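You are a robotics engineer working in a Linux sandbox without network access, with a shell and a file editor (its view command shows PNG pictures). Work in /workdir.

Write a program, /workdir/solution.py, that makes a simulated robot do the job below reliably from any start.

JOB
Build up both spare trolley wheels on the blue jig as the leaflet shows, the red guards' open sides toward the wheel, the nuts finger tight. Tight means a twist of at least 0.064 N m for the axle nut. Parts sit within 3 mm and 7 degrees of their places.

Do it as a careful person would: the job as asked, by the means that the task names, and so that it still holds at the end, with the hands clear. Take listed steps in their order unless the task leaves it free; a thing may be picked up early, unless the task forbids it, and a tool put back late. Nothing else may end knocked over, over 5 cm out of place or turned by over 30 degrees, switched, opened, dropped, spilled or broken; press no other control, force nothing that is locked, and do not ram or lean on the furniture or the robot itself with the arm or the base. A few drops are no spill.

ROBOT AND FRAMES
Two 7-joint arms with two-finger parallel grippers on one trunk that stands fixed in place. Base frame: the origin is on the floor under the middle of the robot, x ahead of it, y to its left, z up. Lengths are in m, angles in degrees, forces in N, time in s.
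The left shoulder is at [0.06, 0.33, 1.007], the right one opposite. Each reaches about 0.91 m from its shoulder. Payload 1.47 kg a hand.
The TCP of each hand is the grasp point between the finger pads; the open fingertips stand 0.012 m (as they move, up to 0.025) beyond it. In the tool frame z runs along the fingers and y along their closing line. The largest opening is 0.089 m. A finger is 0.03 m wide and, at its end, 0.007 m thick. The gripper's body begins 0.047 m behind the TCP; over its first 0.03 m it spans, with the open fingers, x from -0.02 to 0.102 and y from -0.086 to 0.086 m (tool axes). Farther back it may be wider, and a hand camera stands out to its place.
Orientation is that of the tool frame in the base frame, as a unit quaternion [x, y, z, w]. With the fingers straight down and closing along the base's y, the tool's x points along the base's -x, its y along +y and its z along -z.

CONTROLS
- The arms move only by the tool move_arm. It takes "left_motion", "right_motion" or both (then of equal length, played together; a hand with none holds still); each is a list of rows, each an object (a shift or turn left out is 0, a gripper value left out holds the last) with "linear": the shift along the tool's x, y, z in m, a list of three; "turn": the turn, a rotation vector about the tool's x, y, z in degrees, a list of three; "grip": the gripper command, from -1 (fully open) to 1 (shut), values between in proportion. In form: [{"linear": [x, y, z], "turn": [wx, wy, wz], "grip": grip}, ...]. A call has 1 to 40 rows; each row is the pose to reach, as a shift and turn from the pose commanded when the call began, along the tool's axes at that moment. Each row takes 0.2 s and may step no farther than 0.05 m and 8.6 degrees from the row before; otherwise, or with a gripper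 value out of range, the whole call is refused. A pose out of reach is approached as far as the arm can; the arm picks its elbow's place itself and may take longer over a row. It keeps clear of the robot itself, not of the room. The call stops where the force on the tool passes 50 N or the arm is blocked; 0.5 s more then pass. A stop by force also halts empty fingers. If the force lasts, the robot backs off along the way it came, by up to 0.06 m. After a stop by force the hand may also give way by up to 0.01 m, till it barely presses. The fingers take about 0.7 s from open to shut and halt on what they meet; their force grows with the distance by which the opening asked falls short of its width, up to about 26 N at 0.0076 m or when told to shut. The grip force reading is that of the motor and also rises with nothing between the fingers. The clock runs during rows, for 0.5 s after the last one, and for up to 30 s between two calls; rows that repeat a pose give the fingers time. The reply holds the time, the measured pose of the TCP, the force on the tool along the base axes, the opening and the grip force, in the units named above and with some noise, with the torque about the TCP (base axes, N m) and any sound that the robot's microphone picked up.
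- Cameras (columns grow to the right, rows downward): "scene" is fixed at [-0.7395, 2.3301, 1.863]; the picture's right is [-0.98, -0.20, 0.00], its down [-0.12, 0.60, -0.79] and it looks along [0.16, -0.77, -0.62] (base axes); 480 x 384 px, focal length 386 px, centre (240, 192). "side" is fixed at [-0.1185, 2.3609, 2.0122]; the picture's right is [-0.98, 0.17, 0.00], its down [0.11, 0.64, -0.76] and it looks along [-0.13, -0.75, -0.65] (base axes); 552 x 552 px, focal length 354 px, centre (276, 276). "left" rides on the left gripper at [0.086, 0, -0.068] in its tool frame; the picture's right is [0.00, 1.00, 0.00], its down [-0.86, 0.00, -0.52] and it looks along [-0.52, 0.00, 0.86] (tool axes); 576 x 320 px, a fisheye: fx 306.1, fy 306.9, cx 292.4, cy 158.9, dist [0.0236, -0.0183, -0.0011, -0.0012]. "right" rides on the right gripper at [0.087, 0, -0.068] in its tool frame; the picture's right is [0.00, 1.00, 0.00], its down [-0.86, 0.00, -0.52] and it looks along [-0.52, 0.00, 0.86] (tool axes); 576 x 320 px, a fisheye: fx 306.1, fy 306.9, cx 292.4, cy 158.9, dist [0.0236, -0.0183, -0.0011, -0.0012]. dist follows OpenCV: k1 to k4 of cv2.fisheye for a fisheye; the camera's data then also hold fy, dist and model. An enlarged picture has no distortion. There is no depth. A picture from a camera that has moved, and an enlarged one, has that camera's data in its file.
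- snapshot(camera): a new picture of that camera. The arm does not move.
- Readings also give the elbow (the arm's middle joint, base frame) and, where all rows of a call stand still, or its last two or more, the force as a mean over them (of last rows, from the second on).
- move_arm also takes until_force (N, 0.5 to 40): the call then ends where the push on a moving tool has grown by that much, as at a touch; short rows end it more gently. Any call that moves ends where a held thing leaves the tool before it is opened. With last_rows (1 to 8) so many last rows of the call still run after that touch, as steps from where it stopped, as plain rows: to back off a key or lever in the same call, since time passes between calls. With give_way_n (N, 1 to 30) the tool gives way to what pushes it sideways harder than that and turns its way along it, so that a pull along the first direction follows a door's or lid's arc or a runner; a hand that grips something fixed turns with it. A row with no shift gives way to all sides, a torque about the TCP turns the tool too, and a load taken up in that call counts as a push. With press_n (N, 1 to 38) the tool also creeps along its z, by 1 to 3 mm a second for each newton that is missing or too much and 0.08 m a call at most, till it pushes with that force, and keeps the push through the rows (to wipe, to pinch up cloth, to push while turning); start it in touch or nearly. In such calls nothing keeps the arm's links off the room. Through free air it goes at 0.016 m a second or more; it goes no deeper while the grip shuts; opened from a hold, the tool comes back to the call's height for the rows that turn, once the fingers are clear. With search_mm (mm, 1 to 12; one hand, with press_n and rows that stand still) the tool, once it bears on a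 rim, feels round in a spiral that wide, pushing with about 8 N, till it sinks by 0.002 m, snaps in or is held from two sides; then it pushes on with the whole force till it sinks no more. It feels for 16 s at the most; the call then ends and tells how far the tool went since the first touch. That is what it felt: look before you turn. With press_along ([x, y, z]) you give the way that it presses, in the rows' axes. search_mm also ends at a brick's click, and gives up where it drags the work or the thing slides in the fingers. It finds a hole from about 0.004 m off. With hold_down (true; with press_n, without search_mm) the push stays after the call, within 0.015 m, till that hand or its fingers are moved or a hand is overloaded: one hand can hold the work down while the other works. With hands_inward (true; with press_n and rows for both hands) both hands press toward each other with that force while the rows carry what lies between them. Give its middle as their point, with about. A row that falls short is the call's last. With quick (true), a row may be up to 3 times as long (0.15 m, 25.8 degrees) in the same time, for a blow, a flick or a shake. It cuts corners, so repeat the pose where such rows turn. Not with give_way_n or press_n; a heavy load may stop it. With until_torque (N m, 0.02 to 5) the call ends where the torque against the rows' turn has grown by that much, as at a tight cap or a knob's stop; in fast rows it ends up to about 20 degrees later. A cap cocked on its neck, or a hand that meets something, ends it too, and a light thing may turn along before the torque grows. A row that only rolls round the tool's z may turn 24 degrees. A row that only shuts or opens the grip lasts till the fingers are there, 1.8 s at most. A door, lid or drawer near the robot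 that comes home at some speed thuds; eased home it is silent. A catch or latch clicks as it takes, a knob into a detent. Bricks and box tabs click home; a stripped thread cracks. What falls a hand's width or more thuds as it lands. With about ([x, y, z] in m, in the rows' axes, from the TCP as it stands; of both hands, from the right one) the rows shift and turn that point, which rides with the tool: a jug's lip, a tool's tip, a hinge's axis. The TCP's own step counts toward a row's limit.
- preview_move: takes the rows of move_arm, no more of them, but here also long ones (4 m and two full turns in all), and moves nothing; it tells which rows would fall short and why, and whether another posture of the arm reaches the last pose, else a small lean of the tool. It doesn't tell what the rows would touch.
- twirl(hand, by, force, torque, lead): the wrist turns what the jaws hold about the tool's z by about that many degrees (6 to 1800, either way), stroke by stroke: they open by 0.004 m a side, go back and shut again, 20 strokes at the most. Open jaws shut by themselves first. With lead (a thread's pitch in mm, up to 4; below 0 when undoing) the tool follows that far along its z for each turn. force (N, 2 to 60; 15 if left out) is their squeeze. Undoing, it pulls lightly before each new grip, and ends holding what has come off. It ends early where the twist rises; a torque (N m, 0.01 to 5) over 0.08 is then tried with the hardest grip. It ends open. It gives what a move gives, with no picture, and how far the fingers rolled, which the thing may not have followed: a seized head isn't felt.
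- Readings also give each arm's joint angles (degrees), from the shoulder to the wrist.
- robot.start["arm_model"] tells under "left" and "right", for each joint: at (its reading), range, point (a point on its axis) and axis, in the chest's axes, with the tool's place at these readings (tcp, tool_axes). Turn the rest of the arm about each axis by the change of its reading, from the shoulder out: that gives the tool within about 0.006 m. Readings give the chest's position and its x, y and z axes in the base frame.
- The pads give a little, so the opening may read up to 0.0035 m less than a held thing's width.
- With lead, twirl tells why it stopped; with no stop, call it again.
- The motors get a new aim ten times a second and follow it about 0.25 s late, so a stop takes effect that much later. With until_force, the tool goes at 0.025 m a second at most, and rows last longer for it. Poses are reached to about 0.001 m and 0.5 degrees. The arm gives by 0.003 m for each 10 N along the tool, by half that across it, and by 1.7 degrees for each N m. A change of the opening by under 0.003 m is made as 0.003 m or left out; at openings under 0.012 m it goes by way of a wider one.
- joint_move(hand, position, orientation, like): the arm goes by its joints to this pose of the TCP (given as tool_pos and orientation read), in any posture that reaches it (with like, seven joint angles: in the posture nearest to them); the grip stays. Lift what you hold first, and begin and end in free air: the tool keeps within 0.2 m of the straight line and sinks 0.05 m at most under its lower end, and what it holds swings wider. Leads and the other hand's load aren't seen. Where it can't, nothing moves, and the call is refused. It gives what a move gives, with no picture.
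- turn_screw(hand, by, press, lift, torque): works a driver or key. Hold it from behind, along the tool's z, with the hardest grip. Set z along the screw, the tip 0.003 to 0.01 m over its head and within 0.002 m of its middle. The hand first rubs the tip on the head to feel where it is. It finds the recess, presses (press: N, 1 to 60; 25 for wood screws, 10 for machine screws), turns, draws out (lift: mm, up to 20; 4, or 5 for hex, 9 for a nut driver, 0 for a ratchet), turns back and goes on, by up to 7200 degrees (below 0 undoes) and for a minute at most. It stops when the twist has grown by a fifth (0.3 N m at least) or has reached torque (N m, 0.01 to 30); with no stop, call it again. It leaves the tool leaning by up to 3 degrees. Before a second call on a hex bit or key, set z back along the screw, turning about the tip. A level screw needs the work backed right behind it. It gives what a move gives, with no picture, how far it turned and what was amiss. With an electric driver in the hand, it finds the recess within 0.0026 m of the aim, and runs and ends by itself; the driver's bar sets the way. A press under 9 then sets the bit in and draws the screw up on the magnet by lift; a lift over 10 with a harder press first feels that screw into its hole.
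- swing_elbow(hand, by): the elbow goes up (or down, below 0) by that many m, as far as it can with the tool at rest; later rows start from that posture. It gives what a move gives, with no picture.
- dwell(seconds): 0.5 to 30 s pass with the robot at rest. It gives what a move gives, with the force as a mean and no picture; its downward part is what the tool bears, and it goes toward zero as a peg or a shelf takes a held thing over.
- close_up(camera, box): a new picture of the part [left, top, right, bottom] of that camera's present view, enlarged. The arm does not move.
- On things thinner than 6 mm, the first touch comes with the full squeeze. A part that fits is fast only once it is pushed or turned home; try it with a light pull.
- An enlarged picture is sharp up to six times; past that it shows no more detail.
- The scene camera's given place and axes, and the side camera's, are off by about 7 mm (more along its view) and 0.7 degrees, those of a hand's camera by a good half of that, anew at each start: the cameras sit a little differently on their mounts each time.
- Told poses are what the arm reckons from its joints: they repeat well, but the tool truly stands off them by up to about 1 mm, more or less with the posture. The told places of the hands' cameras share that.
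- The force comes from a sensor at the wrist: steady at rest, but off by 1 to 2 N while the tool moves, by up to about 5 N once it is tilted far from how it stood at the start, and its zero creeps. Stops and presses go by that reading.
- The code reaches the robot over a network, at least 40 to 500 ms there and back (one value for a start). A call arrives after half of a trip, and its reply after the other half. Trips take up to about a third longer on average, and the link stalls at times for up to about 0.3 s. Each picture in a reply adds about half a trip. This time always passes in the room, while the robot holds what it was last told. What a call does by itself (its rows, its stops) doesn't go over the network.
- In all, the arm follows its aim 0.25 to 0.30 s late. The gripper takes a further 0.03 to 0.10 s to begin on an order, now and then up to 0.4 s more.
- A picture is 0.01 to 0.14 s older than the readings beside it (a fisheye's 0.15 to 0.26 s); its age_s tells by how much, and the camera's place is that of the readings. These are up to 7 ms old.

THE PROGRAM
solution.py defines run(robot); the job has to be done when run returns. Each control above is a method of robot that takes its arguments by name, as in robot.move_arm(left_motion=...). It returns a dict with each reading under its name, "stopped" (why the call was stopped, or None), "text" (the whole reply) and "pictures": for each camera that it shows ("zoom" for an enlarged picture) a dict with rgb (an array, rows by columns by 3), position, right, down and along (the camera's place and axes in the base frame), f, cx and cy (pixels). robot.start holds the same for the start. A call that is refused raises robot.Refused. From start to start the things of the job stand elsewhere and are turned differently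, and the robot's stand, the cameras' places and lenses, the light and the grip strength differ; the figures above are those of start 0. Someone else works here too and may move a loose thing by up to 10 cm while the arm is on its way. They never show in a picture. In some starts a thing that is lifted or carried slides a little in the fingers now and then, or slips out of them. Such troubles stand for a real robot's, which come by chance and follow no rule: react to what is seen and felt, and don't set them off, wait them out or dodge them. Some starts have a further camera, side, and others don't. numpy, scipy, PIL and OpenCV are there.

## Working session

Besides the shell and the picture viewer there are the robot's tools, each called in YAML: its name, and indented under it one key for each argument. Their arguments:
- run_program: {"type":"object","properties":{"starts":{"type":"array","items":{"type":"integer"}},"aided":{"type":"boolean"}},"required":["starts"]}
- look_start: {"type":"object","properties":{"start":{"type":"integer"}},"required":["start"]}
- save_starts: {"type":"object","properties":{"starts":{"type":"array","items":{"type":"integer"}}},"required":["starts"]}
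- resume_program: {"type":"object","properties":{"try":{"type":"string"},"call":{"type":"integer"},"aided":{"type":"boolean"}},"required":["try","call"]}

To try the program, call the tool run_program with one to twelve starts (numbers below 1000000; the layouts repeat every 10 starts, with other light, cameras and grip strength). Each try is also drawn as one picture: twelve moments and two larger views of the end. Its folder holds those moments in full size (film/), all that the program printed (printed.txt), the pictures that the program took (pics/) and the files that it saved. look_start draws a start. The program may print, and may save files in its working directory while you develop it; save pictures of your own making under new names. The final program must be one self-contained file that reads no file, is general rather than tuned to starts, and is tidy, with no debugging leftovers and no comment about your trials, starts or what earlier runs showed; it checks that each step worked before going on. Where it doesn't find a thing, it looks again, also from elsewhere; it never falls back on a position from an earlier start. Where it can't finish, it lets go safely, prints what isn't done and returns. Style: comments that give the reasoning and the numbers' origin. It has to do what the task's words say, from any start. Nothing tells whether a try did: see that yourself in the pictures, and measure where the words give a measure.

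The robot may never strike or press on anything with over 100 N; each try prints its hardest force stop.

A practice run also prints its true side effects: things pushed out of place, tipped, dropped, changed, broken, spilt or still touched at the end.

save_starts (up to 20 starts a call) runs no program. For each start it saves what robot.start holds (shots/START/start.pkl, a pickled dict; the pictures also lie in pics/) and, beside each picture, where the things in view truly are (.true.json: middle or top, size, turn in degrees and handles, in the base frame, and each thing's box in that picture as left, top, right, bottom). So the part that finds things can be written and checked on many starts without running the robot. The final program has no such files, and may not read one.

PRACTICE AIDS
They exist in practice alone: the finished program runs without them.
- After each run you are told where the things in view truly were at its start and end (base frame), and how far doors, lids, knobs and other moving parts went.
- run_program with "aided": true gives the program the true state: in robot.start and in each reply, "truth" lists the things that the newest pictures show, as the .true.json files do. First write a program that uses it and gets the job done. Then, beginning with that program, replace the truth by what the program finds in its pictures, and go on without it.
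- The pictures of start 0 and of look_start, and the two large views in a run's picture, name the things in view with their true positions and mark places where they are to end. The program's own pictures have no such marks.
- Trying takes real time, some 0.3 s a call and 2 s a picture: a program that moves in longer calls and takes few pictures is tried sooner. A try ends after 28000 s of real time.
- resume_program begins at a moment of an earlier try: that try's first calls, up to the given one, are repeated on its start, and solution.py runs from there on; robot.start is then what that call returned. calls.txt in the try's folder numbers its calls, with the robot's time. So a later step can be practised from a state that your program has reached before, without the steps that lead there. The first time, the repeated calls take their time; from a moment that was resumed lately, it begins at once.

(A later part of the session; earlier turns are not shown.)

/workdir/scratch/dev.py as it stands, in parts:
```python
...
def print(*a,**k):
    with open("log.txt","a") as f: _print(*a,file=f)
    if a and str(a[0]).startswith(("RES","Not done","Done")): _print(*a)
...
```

View /workdir/runs/017_start53/film.png

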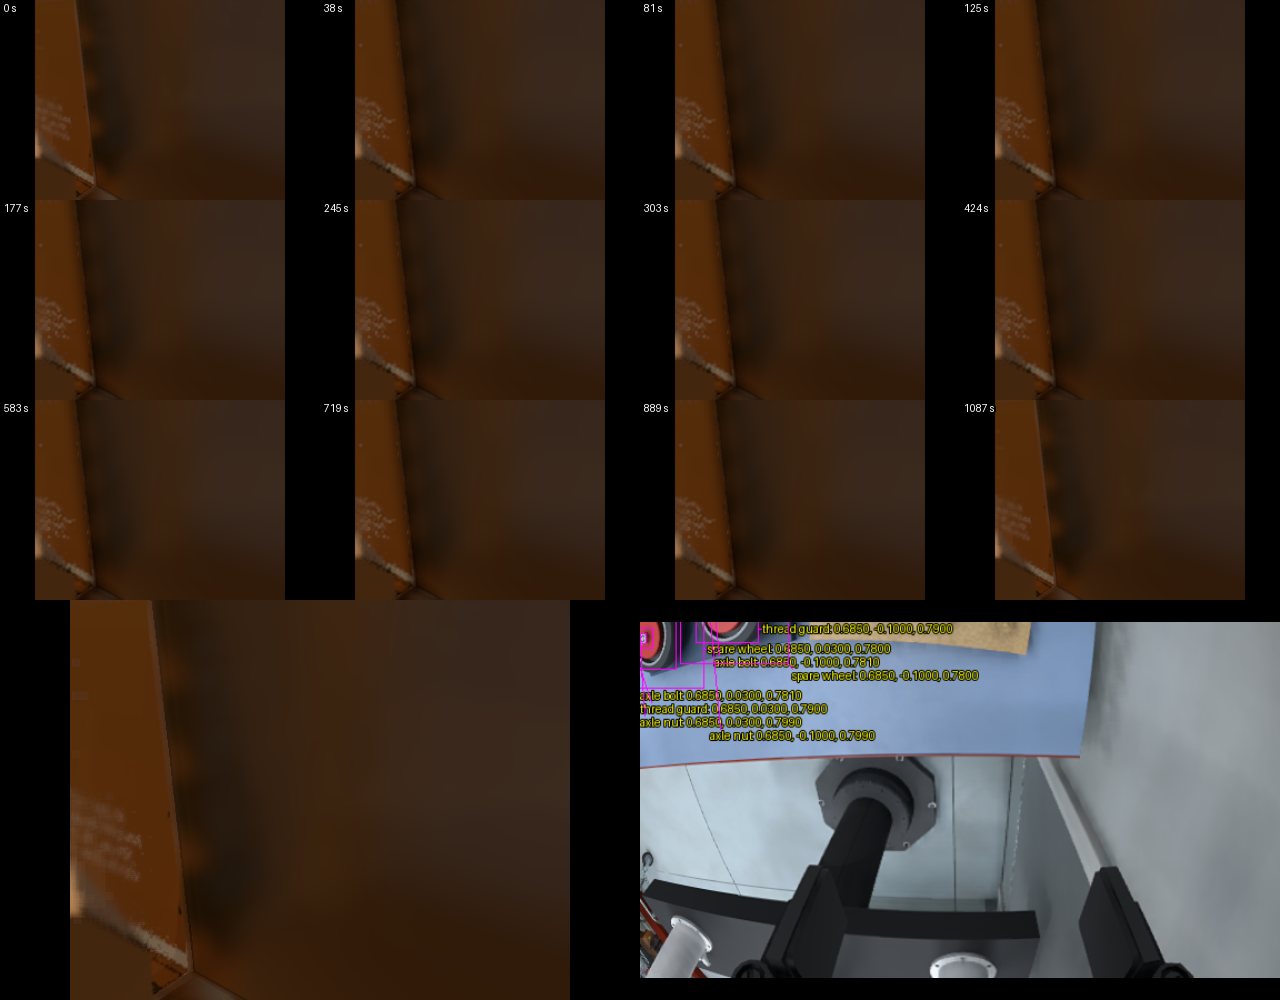

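```bash
cd /workdir; ls runs/017_start53 | head -20; ls runs/020_start54 runs/018_start57 | head -40; ls runs/011_start0; sed -n 1,60p runs/017_start53/log.txt | cut -c1-200
```

```text
calls.txt
d001_cal.jpg
d002_cal.jpg
d003_cal.jpg
d004_cal.jpg
d005_cal.jpg
d006_cal.jpg
d007_cal.jpg
d008_cal.jpg
d009_cal.jpg
d010_cal.jpg
d011_cal.jpg
d012_cal.jpg
d013_cal.jpg
d014_cal.jpg
d015_first.jpg
d016_second.jpg
d017_axis.jpg
d018_held.jpg
d019_seat.jpg
runs/018_start57:
pics

runs/020_start54:
calls.txt
film
film.png
log.txt
pics
printed.txt
solution.py
calls.txt
film.png
log.pkl
printed.txt
solution.py
      truth axle bolt [ 0.565 -0.097  0.761] tilt 0 yaw 19.0
      truth thread guard [0.59  0.315 0.762] tilt 0 yaw -7.0
      truth thread guard [0.676 0.305 0.756] tilt 180 yaw -7.0
      truth ball bearing [ 0.658 -0.202  0.761] tilt 0 yaw -6.0
      truth ball bearing [ 0.652 -0.257  0.761] tilt 0 yaw -6.0
      truth spare wheel [ 0.817 -0.018  0.752] tilt 0 yaw 46.0
      truth axle bolt [ 0.564 -0.165  0.761] tilt 0 yaw -10.0
      truth thread guard [0.58  0.23  0.762] tilt 0 yaw -7.0
      truth thread guard [0.665 0.22  0.756] tilt 180 yaw -7.0
      truth ball bearing [ 0.645 -0.313  0.761] tilt 0 yaw -6.0
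      truth ball bearing [ 0.639 -0.369  0.761] tilt 0 yaw -6.0
      truth brass spacer [ 0.709 -0.264  0.763] tilt 0 yaw -6.0
      truth spare wheel [0.883 0.285 0.752] tilt 0 yaw 156.0
      truth axle nut [ 0.703 -0.319  0.761] tilt 0 yaw -6.0
      truth axle nut [ 0.697 -0.375  0.761] tilt 0 yaw -6.0
      truth guard board [0.628 0.268 0.752] tilt 0 yaw -97.0
#1 t4 joint_move left  [0.5605, 0.3304, 1.0199] F [0.2, -0.3, -0.1] op 0.0887 g 0.1 J [-17   4  18 103  -1  73   1] E0.336 
#2 t8 joint_move right  [0.5604, -0.3303, 1.0198] F [0.1, -0.2, 0.0] op 0.0887 g 0.1 J [ 15   4 -16 103   1  73  -1] E-0.325 
      truth wheel jig [ 0.685 -0.035  0.752] tilt 0 yaw -90.0
#3 t11 move_arm right  [0.578, -0.0597, 1.0097] F [-0.1, 0.1, 0.4] op 0.0887 g 0.0 J [ 38  10  -8 103  -9  53  34] E-0.274 
      truth brass spacer [ 0.715 -0.208  0.763] tilt 0 yaw -6.0
   fit find SOCKET [682.86 -99.65 748.67] yaw 33.5 tilt 0.0 sup 0.58 
   fit find SOCKET [683.66  32.94 747.66] yaw 30.2 tilt 0.0 sup 0.69 
#9 t18 move_arm right  [0.5599, -0.3298, 1.0207] F [0.2, 0.4, 0.4] op 0.0887 g 0.1 J [ 19   4 -20 104   2  72  -1] E-0.324 
#10 t20 joint_move right  [0.5595, -0.3298, 1.0205] F [0.1, 0.1, 0.0] op 0.0887 g 0.0 J [ 19   4 -20 103   1  73  -1] E-0.323 
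#11 t23 move_arm left  [0.6474, 0.0491, 0.8977] F [-0.1, -0.1, -0.5] op 0.0887 g 0.1 J [  8  43  27  71 -19  70  10] E0.273 
   fit cal SOCKET [687.27  30.37 760.44] yaw 30.6 tilt 0.0 sup 0.62 d001
#13 t26 move_arm left  [0.6371, 0.0547, 0.8254] F [0.0, -0.2, 0.0] op 0.0887 g 0.1 J [  7  44  26  81 -20  60  12] E0.277 
   fit cal SOCKET [688.   30.7 759.9] yaw 30.4 tilt 0.0 sup 0.62 d002
#15 t28 move_arm left  [0.6728, 0.0776, 0.8201] F [0.2, -0.3, -0.4] op 0.0887 g 0.0 J [  7  50  24  72 -21  63   7] E0.278 
   fit cal SOCKET [689.06  30.81 759.74] yaw 30.7 tilt 0.0 sup 0.62 d003
#17 t31 move_arm left  [0.6427, 0.0147, 0.8199] F [0.3, -0.3, -0.2] op 0.0887 g 0.1 J [ 13  50  24  72 -21  63  13] E0.253 
   fit cal SOCKET [688.66  31.41 759.5 ] yaw 30.1 tilt 0.0 sup 0.60 d004
#19 t34 move_arm left  [0.6623, 0.044, 0.8198] F [0.1, -0.2, 0.0] op 0.0887 g 0.0 J [ 15  49  16  70 -14  62  57] E0.250 
   fit cal SOCKET [686.38  32.35 758.64] yaw 29.7 tilt 0.0 sup 0.59 d005
#21 t38 move_arm left  [0.6602, 0.0423, 0.8184] F [0.2, -0.2, 0.1] op 0.0887 g 0.0 J [ 22  48   6  71  -5  61 103] E0.231 
   fit cal SOCKET [686.83  29.68 758.43] yaw 30.2 tilt 0.0 sup 0.59 d006
calib [  2.39   0.34   2.15   5.53  -8.42   3.52 686.59  29.62 768.43] [-0.07 -0.04  0.03  0.18 -0.   -0.11 -0.06 -0.08 -0.02 -0.02  0.16  0.01 -0.16 -0.14 -0.08  0.03  0.05 -0.08]
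#23 t41 move_arm left  [0.6597, 0.0425, 0.8189] F [0.1, 0.0, -0.3] op 0.0887 g 0.0 J [ 27  48  -2  72   2  61 149] E0.218 
   fit cal SOCKET [686.42  30.29 758.72] yaw 30.4 tilt 0.0 sup 0.66 d007
calib [  2.31   0.52   2.02   5.3   -8.75   3.72 686.53  29.77 768.72] [-0.06 -0.02  0.01  0.2  -0.   -0.13 -0.03 -0.06 -0.05  0.01  0.15 -0.02 -0.21 -0.18 -0.07 -0.07 -0.08 -0.02 -0.    0.17 -0.01]
#25 t45 move_arm left  [0.6595, 0.0424, 0.8189] F [-0.1, -0.2, -0.2] op 0.0887 g 0.1 J [19 48 11 72 -9 61 80] E0.240 
#26 t48 move_arm left  [0.699, 0.024, 0.8147] F [0.2, -0.3, 0.0] op 0.0209 g 0.1 J [ 15  60  22  55 -20  66   8] E0.241 
#27 t54 move_arm left {'until_force': 4} [0.6988, 0.0242, 0.7914] F [-0.5, 0.3, 0.6] op 0.0209 g 0.2 J [ 14  61  24  56 -23  64   9] E0.244 stopped in row 24 (left hand): the force on the tool changed
#28 t55 move_arm left  [0.6987, 0.0241, 0.7947] F [-0.2, 0.1, 0.0] op 0.0209 g 0.0 J [ 14  61  24  56 -23  64   9] E0.244 
#29 t57 move_arm left {'until_force': 4} [0.6987, 0.0239, 0.7913] F [-0.2, 0.1, 0.5] op 0.0209 g 0.1 J [ 14  61  24  56 -23  64   9] E0.244 stopped in row 6 (left hand): the force on the tool changed 
#30 t58 move_arm left  [0.6986, 0.0239, 0.7945] F [0.1, -0.2, -0.2] op 0.0209 g 0.2 J [ 14  61  24  56 -23  64   9] E0.244 
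calib [  2.32  -1.15   4.77   5.31  -8.75   3.75 686.53  29.76 765.49] [-0.06 -0.02  0.02  0.2  -0.   -0.13 -0.03 -0.06 -0.05  0.01  0.15 -0.01 -0.21 -0.19 -0.06 -0.06 -0.07 -0.03 -0.    0.17 -0.01]
#31 t62 move_arm left  [0.5589, 0.3306, 1.0187] F [0.1, -0.2, -0.5] op 0.0209 g 0.1 J [-19   4  19 104  -1  72   1] E0.336 
#32 t63 joint_move left  [0.5599, 0.3299, 1.0197] F [0.4, -0.5, -0.2] op 0.0209 g 0.1 J [-18   5  19 103  -2  73   1] E0.337 
#33 t66 move_arm right  [0.6459, -0.1137, 0.8982] F [0.2, 0.0, 0.1] op 0.0887 g 0.1 J [26 34 -8 82  5 65 -3] E-0.246 
   fit cal SOCKET [682.4  -99.22 755.79] yaw 29.5 tilt 0.0 sup 0.74 d008
#35 t69 move_arm right  [0.6309, -0.1187, 0.8197] F [0.0, 0.1, -0.1] op 0.0887 g 0.0 J [26 36 -7 92  5 53 -3] E-0.242 
   fit cal SOCKET [682.71 -99.43 755.72] yaw 29.1 tilt 0.0 sup 0.73 d009
#37 t71 move_arm right  [0.6381, -0.0791, 0.816] F [0.0, 0.0, -0.2] op 0.0887 g 0.1 J [28 40 -6 85  5 55  0] E-0.226 
   fit cal SOCKET [ 682.58 -100.41  754.51] yaw 29.5 tilt 0.0 sup 0.60 d010
#39 t74 move_arm right  [0.6628, -0.145, 0.8146] F [0.2, -0.1, -0.2] op 0.0887 g 0.0 J [22 41 -7 85  5 55 -6] E-0.248 
   fit cal SOCKET [683.19 -99.95 753.93] yaw 29.9 tilt 0.0 sup 0.72 d011
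#41 t77 move_arm right  [0.6561, -0.111, 0.8134] F [-0.1, 0.0, -0.1] op 0.0887 g 0.0 J [ 33  43 -17  83  14  56  42] E-0.216 
   fit cal SOCKET [683.25 -98.71 753.34] yaw 29.9 tilt 0.0 sup 0.62 d012
```

```bash
cd /workdir; cat scratch/x10.py; python3 - <<'E'
import json,glob
f=glob.glob('shots/0/pics/*true.json')
print(f)
d=json.load(open(f[0]))
print(json.dumps(d)[:1500])
E
grep -h "twirl\|torque\|roll" runs/019_start54/log.txt | cut -c1-420 | head -30; cat scratch/calls.sh scratch/brief.sh scratch/mont2.py
```

```text
def run(robot):
    arm = Arm(robot, "right")
    axis, axes = arm.place, arm.axes
    def tw(**k):
        r = arm.take(robot.twirl(hand="right", **k))
        print('RES', k, r['text'].split(chr(10))[-3:], (arm.place*1000).round(1), arm.read('joint angles')[-1], arm.read('torque'))
        return r['text']
    tw(by=300, force=15, torque=0.08, lead=1.25)
    for i in range(4):
        arm.go((at_height(axis, arm.aim[2]), axes), grip=grip_for(0.022))
        t = arm.lower(0.012, 3)
        z = arm.place[2]
        print('RES touch', t, z)
        arm.shift(UP * 0.004, rest=1)
        arm.go((at_height(axis, z + 0.0013), axes))
        arm.play([(arm.aim, arm.aim_axes)] * 3, grip=1)
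        print('RES closed', arm.opening, arm.place, arm.read('force'))
        if 'torque asked' in tw(by=720, force=15, torque=0.08, lead=0.1): break
    arm.go((at_height(axis, z + 0.0013), arm.aim_axes), grip=grip_for(0.022))
    arm.play([(arm.aim, arm.aim_axes)] * 3, grip=1)
    print('RES closed', arm.opening, arm.read('torque'))
    for i in range(10):
        arm.go((arm.aim, arm.aim_axes @ rot_z(1.5)), rest=2)
        r = robot.snapshot(camera='right')
        print('RES', (i+1)*1.5, arm.read('torque'), arm.read('force'), arm.opening, [(t['name'][5:], t['yaw'], t['tilt']) for t in r.get('truth', []) if t['name'] in ('axle nut', 'axle bolt') and abs(t['centre'][1]-axis[1]) < 0.02])
        if abs(arm.read('torque')[2]) > 0.14: break
    arm.set_fingers(0.022)
['shots/0/pics/000_side.true.json', 'shots/0/pics/000_scene.true.json', 'shots/0/pics/000_right.true.json', 'shots/0/pics/000_left.true.json']
{"time_s": 0.0, "things": [{"name": "axle bolt", "centre": [0.605, -0.129, 0.761], "size": [0.013, 0.015, 0.042], "yaw": -22.0, "tilt": 0, "foot_top_z": [0.74, 0.782]}, {"name": "thread guard", "centre": [0.595, 0.256, 0.762], "size": [0.052, 0.052, 0.009], "yaw": 13.0, "tilt": 0, "foot_top_z": [0.758, 0.767], "box": [106, 223, 115, 229]}, {"name": "thread guard", "centre": [0.679, 0.276, 0.756], "size": [0.052, 0.052, 0.009], "yaw": 13.0, "tilt": 180, "foot_top_z": [0.752, 0.761], "box": [92, 227, 101, 233]}, {"name": "ball bearing", "centre": [0.628, -0.225, 0.761], "size": [0.022, 0.022, 0.007], "yaw": 10.0, "tilt": 0, "foot_top_z": [0.758, 0.765]}, {"name": "ball bearing", "centre": [0.637, -0.28, 0.761], "size": [0.022, 0.022, 0.007], "yaw": 10.0, "tilt": 0, "foot_top_z": [0.758, 0.765]}, {"name": "brass spacer", "centre": [0.685, -0.215, 0.763], "size": [0.012,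 0.012, 0.01], "yaw": 10.0, "tilt": 0, "foot_top_z": [0.758, 0.768]}, {"name": "spare wheel", "centre": [0.81, 0.03, 0.752], "size": [0.09, 0.09, 0.024], "yaw": -119.0, "tilt": 0, "foot_top_z": [0.74, 0.764], "box": [77, 208, 92, 217]}, {"name": "axle bolt", "centre": [0.562, -0.358, 0.761], "size": [0.013, 0.015, 0.042], "yaw": -72.0, "tilt": 0, "foot_top_z": [0.74, 0.782]}, {"name": "thread guard", "centre": [0.615, 0.172, 0.762], "size": [0.052, 0.052, 0.009], "yaw": 13.0, "tilt": 0, "foot_top_z": [0.758, 0.767], "box": [105, 217, 114, 222]}, {"name": "thread guard", "centre": [0.699, 0.192, 0.756], "size": [0.
#1 t904 twirl right {'by': 300, 'force': 15, 'torque': 0.08, 'lead': 1.25} [0.6844, -0.1995, 0.8278] F [0.0, 0.1, 0.4] op 0.0211 g 0.2 J [ 29  42 -23  84  18  56 110] E-0.235 fingers rolled: 300.0 strokes: 3
RES {'by': 300, 'force': 15, 'torque': 0.08, 'lead': 1.25} ['chest axes: [[1.0, 0.0, 0.0], [0.0, 1.0, 0.0], [0.0, 0.0, 1.0]]', 'fingers rolled: 300.0', 'strokes: 3'] [ 684.4 -199.5  827.8] 109.6 [-0.03 -0.02  0.01]
#7 t968 twirl right {'by': 720, 'force': 15, 'torque': 0.08, 'lead': 0.1} [0.6851, -0.2, 0.8198] F [0.2, 0.1, 1.4] op 0.0198 g 0.1 J [11 41  1 83  0 55 11] E-0.284 fingers rolled: 720.0 strokes: 7
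RES {'by': 720, 'force': 15, 'torque': 0.08, 'lead': 0.1} ['chest axes: [[1.0, 0.0, 0.0], [0.0, 1.0, 0.0], [0.0, 0.0, 1.0]]', 'fingers rolled: 720.0', 'strokes: 7'] [ 685.1 -200.   819.8] 11.4 [-0.08  0.01  0.02]
#13 t1021 twirl right {'by': 720, 'force': 15, 'torque': 0.08, 'lead': 0.1} [0.6835, -0.1999, 0.8198] F [-0.3, 0.1, 0.6] op 0.0211 g 0.1 J [10 40  2 86 -2 52 10] E-0.288 fingers rolled: 588.0 strokes: 6 stopped: the twist at the wrist rose to the torque asked for
RES {'by': 720, 'force': 15, 'torque': 0.08, 'lead': 0.1} ['fingers rolled: 588.0', 'strokes: 6', 'stopped: the twist at the wrist rose to the torque asked for'] [ 683.5 -199.9  819.8] 9.6 [-0.04 -0.06  0.02]
#!/bin/bash
# scratch/calls.sh RUNDIR from to [width]
awk -v a=$2 -v b=$3 '/^#/{n=substr($1,2)+0; on=(n>=a&&n<=b)} on' $1/log.txt | sed -E 's/ +/ /g; s/\[ /[/g; s/ \]/]/g; s/J \[[^]]*\] E-?[0-9.]+//; s/move_arm //' | cut -c1-${4:-210}
#!/bin/bash
# compact view of a run's log
grep -E "STEP|plan|fit both|slid|off |seat |RES|twirl|grip |fit axis|held_wide|press_n" $1/log.txt | grep -v "fit seat " | sed -E 's/ +/ /g; s/\[ /[/g; s/ \]/]/g; s/yaw -?0.0 //; s/tilt 0.0 //; s/fit both [A-Z_]+/B/; s/fit axis [A-Z_]+/A/; s/ d[0-9]{3}//; s/heading //' | awk '/^STEP/{printf "\n"} {printf "%s |",$0}' | cut -c1-${2:-700}
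import sys,cv2,numpy as np,glob,os
out,cols,sz=sys.argv[1],int(sys.argv[2]),int(sys.argv[3]); fs=sys.argv[4:]
ims=[]
for f in fs:
    a=cv2.imread(f); s=sz/max(a.shape[:2]); a=cv2.resize(a,None,fx=s,fy=s,interpolation=cv2.INTER_AREA)
    cv2.putText(a,os.path.basename(f)[:-4][:28],(4,14),0,0.45,(0,255,255),1); ims.append(a)
H=max(i.shape[0] for i in ims)
ims=[cv2.copyMakeBorder(i,0,H-i.shape[0],0,sz-i.shape[1],0) for i in ims]
while len(ims)%cols: ims.append(np.zeros_like(ims[0]))
cv2.imwrite(out,np.vstack([np.hstack(ims[i:i+cols]) for i in range(0,len(ims),cols)]))
```

```bash
cd /workdir; grep -h " seat " runs/017_start5*/log.txt | grep -v fit | awk '{print}' | sort -k2,3 | cut -c1-70 | awk '{k=$2" "$3; n[k]++; s=$NF; if(!(k in m)||s<m[k])m[k]=s} END{for(k in n)print k,n[k],m[k]}' | sort | head -30; grep -h "^RES" runs/017_start5*/log.txt | cut -c1-110; grep -h " slid " runs/017_start5*/log.txt | python3 -c "
import sys,re
import numpy as np
A=np.array([[float(x) for x in re.findall(r'-?\d+\.?\d*',l)] for l in sys.stdin])
print(len(A)); print(np.median(abs(A),0)); print(A[(abs(A[:,:3]).max(1)>1.5)|(abs(A[:,3:]).max(1)>4)])"
```

```text
bolt [ 11 0.38
bolt [-0.06 1 0.43
bolt [-0.2 1 0.49
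bolt [0.13 1 0.52
bolt [0.15 1 0.46
bolt [0.36 1 0.55
bolt [0.56 1 0.55
bolt [0.75 1 0.46
lower bearing 14 0.37
lower guard 16 0.47
nut [-0.59 1 0.71
nut [-0.63 1 0.51
nut [-0.76 1 0.8
nut [-1.44 1 0.82
seat lower 1 0.41
seat nut 4 0.53
seat upper 4 0.3
spacer [ 7 0.35
spacer [-0.25 1 0.64
spacer [-0.68 1 0.67
spacer [-0.85 1 0.4
spacer [-0.86 1 0.35
spacer [-0.97 1 0.42
spacer [0.74 1 0.59
spacer [0.84 1 0.51
upper bearing 13 0.33
upper guard 14 0.55
wheel [ 5 0.54
wheel [-0.07 1 0.64
wheel [-0.33 1 0.67
RES search bolt [ 0.78  0.23 -3.  ]
RES seat lower bearing [1.05 0.03 1.36] 0.41
RES trouble wheel left the part slipped out of the fingers 290
RES trouble wheel left its place on the jig can't be seen 303
RES search bolt [ 2.93 -0.78  6.05]
RES trouble bolt left the left arm fell short 120
RES trouble bolt right the part slipped out of the fingers 156
RES search bolt [ 0.58  0.49 -2.84]
RES trouble nut left it does not get tight 454
RES trouble nut left it does not get tight 473
RES search bolt [ 1.89  0.96 -4.02]
RES trouble bolt right the part slipped out of the fingers 136
RES trouble bolt right it is no longer where it was seen 141
RES seat upper bearing [-0.03  0.44  4.25] 0.3
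RES seat nut [ 0.31 -0.09  1.53] 0.62
RES search bolt [ 0.9  0.6 -2.4]
RES search bolt [ 5.76  1.26 -0.82]
RES seat nut [1.71 0.51 1.71] 0.53
RES seat nut [ 0.98 -0.02  1.77] 0.56
RES trouble nut right it does not get tight 441
RES search bolt [ 1.62  0.63 -1.66]
RES seat upper bearing [-0.19 -1.03  4.97] 0.5
RES seat upper bearing [-0.78  1.58  3.32] 0.47
RES seat upper bearing [ 0.88 -0.08  5.63] 0.45
RES trouble nut left the part slipped out of the fingers 442
RES seat nut [0.94 0.19 1.89] 0.54
RES search bolt [ 0.62  0.57 -4.33]
RES trouble lower guard right the part slipped out of the fingers 173
RES trouble lower guard right it is no longer where it was seen 182
RES trouble lower guard right it is no longer where it was seen 189
RES trouble lower guard right it is no longer where it was seen 196
RES trouble lower guard right it is no longer where it was seen 203
109
[0.23 0.36 0.19 0.2  0.1  0.  ]
[[ 0.12 -1.02  0.04 -2.2   0.2   4.6 ]]
```

```bash
cd /workdir; grep -h "^RES" runs/019_start54/log.txt | cut -c1-220 | tail -16; scratch/calls.sh runs/017_start55 100 128 230 | grep -v truth; head -30 runs/017_start55/printed.txt | cut -c1-300
```

```text
RES {'by': 300, 'force': 15, 'torque': 0.08, 'lead': 1.25} ['chest axes: [[1.0, 0.0, 0.0], [0.0, 1.0, 0.0], [0.0, 0.0, 1.0]]', 'fingers rolled: 300.0', 'strokes: 3'] [ 684.4 -199.5  827.8] 109.6 [-0.03 -0.02  0.01]
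RES touch True 0.8192
RES closed 0.0128 [ 0.6846 -0.2     0.8207] [0.2 0.  0.8]
RES {'by': 720, 'force': 15, 'torque': 0.08, 'lead': 0.1} ['chest axes: [[1.0, 0.0, 0.0], [0.0, 1.0, 0.0], [0.0, 0.0, 1.0]]', 'fingers rolled: 720.0', 'strokes: 7'] [ 685.1 -200.   819.8] 11.4 [-0.08  0.01  0.02]
RES touch True 0.8198
RES closed 0.0131 [ 0.6854 -0.1998  0.8205] [0.  0.4 0.6]
RES {'by': 720, 'force': 15, 'torque': 0.08, 'lead': 0.1} ['fingers rolled: 588.0', 'strokes: 6', 'stopped: the twist at the wrist rose to the torque asked for'] [ 683.5 -199.9  819.8] 9.6 [-0.04 -0.06  0.02]
RES closed 0.0131 [-0.04 -0.05  0.07]
RES 1.5 [-0.07 -0.01  0.1 ] [0.  0.4 0.7] 0.0131 [('bolt', -98.0, 1), ('nut', -147.0, 1)]
RES 3.0 [-0.1  -0.04  0.12] [-0.2  0.3  0.5] 0.0131 [('bolt', -99.0, 0), ('nut', -148.0, 1)]
RES 4.5 [-0.09 -0.01  0.14] [0.  0.2 0.8] 0.0131 [('bolt', -100.0, 0), ('nut', -149.0, 1)]
RES 6.0 [-0.1  -0.06  0.18] [-0.3  0.1  0.8] 0.0131 [('bolt', -102.0, 1), ('nut', -151.0, 1)]
#100 t200 right [0.5174, -0.4519, 0.8497] F [0.2, 0.1, 0.3] op 0.0176 g 0.1  
 fit first BOLT [550.78 -460.58 739.68] yaw 15.1 tilt 0.0 sup 0.88 d015
#102 t202 right [0.5512, -0.4596, 0.8185] F [0.3, 0.2, 0.5] op 0.0176 g 0.2  
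 fit second BOLT [550.49 -460.55 739.53] yaw 15.1 tilt 0.0 sup 0.85 d016
 fit both BOLT [550.75 -460.61 739.88] yaw 15.0 tilt 0.0 sup 0.80 
#104 t204 right [0.5502, -0.4611, 0.8114] F [0.3, 0.2, 0.3] op 0.0176 g 0.1  
#105 t207 right {'until_force': 6} [0.5512, -0.4602, 0.7882] F [0.2, -0.1, 0.4] op 0.0176 g 0.0  
#106 t208 right [0.551, -0.4601, 0.7879] F [0.3, -0.1, 0.5] op 0.008 g 23.5  
 grip [-0.21 0.57 48.02]
#107 t210 right {'until_force': 15} [0.5503, -0.4602, 0.8019] F [0.4, 0.1, 0.0] op 0.008 g 22.9  
#108 t215 right [0.628, -0.069, 0.8581] F [0.2, 0.0, 0.2] op 0.008 g 22.2  
 fit axis SOCKET [683.43 -68.81 753.75] yaw 30.4 tilt 0.0 sup 0.51 d017
 fit held BOLT [628.11 -69.17 810.38] yaw 29.1 tilt 0.6 sup 0.80 d018
 slid [0.51 0.05 -0.3] [-0.3 -0.3 -0.8]
#111 t219 right [0.6836, -0.0685, 0.8153] F [0.2, 0.0, 0.3] op 0.008 g 22.8  
 off [0.19 0.05 7.53]
#112 t221 right {'until_force': 6} [0.6837, -0.0687, 0.8105] F [-1.3, -0.8, 3.9] op 0.008 g 22.6  
 off [0.29 -0.15 2.73] end 0.0
#113 t223 right {'until_force': 12} [0.6838, -0.0688, 0.8068] F [-0.7, -0.5, 3.7] op 0.008 g 22.9  
 off [0.39 -0.25 -0.97] end 0.0
#114 t224 right [0.6838, -0.0687, 0.8054] F [0.4, 0.0, 0.4] op 0.0176 g 0.1  
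#115 t225 right [0.6831, -0.0688, 0.8495] F [0.2, 0.1, 0.0] op 0.0176 g 0.1  
#116 t227 right [0.6844, -0.0701, 0.8492] F [0.1, 0.0, 0.0] op 0.0884 g 0.0  
 fit seat BOLT_END [684.27 -68.8 759.75] yaw 0.0 tilt 0.2 sup 0.81 d019
#118 t229 right [0.6314, -0.0926, 0.8494] F [0.3, 0.1, 0.2] op 0.0884 g 0.0  
 fit seat BOLT_END [684.2 -68.61 759.35] yaw 0.0 tilt 0.5 sup 0.83 d020
 fit seat_both BOLT_END [684.34 -68.74 759.68] yaw 0.0 tilt 0.3 sup 0.47 
 seat bolt [0.02 1.5 -0.38] 0.47
STEP bolt right
 plan right heading -0 end 2 lean 0
#120 t233 right [0.56, -0.3303, 1.0191] F [0.0, 0.1, -0.2] op 0.0884 g 0.1  
#121 t234 joint_move right [0.5597, -0.3304, 1.0193] F [0.1, -0.1, 0.0] op 0.0884 g 0.0  
#122 t237 right [0.523, -0.3321, 0.8513] F [0.4, -0.1, 0.1] op 0.0176 g 0.1  
 fit first BOLT [557. -332.05 739.49] yaw 25.3 tilt 0.0 sup 0.82 d021
#124 t239 right [0.5571, -0.3315, 0.818] F [0.2, 0.3, 0.4] op 0.0176 g 0.1  
 fit second BOLT [556.74 -331.94 739.8] yaw 25.3 tilt 0.0 sup 0.83 d022
 fit both BOLT [557.17 -332.02 740.45] yaw 25.6 tilt 0.0 sup 0.72 
#126 t241 right [0.5573, -0.3318, 0.812] F [0.2, 0.0, 0.6] op 0.0176 g 0.2  
#127 t244 right {'until_force': 6} [0.5574, -0.3316, 0.7888] F [0.4, 0.3, 0.5] op 0.0176 g 0.2  
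#128 t245 right [0.5575, -0.3316, 0.7889] F [0.3, 0.2, 0.7] op 0.008 g 23.0  
 grip [-0.32 0.42 48.45]
RES trouble nut right it does not get tight 441
Not done: it was not found
```

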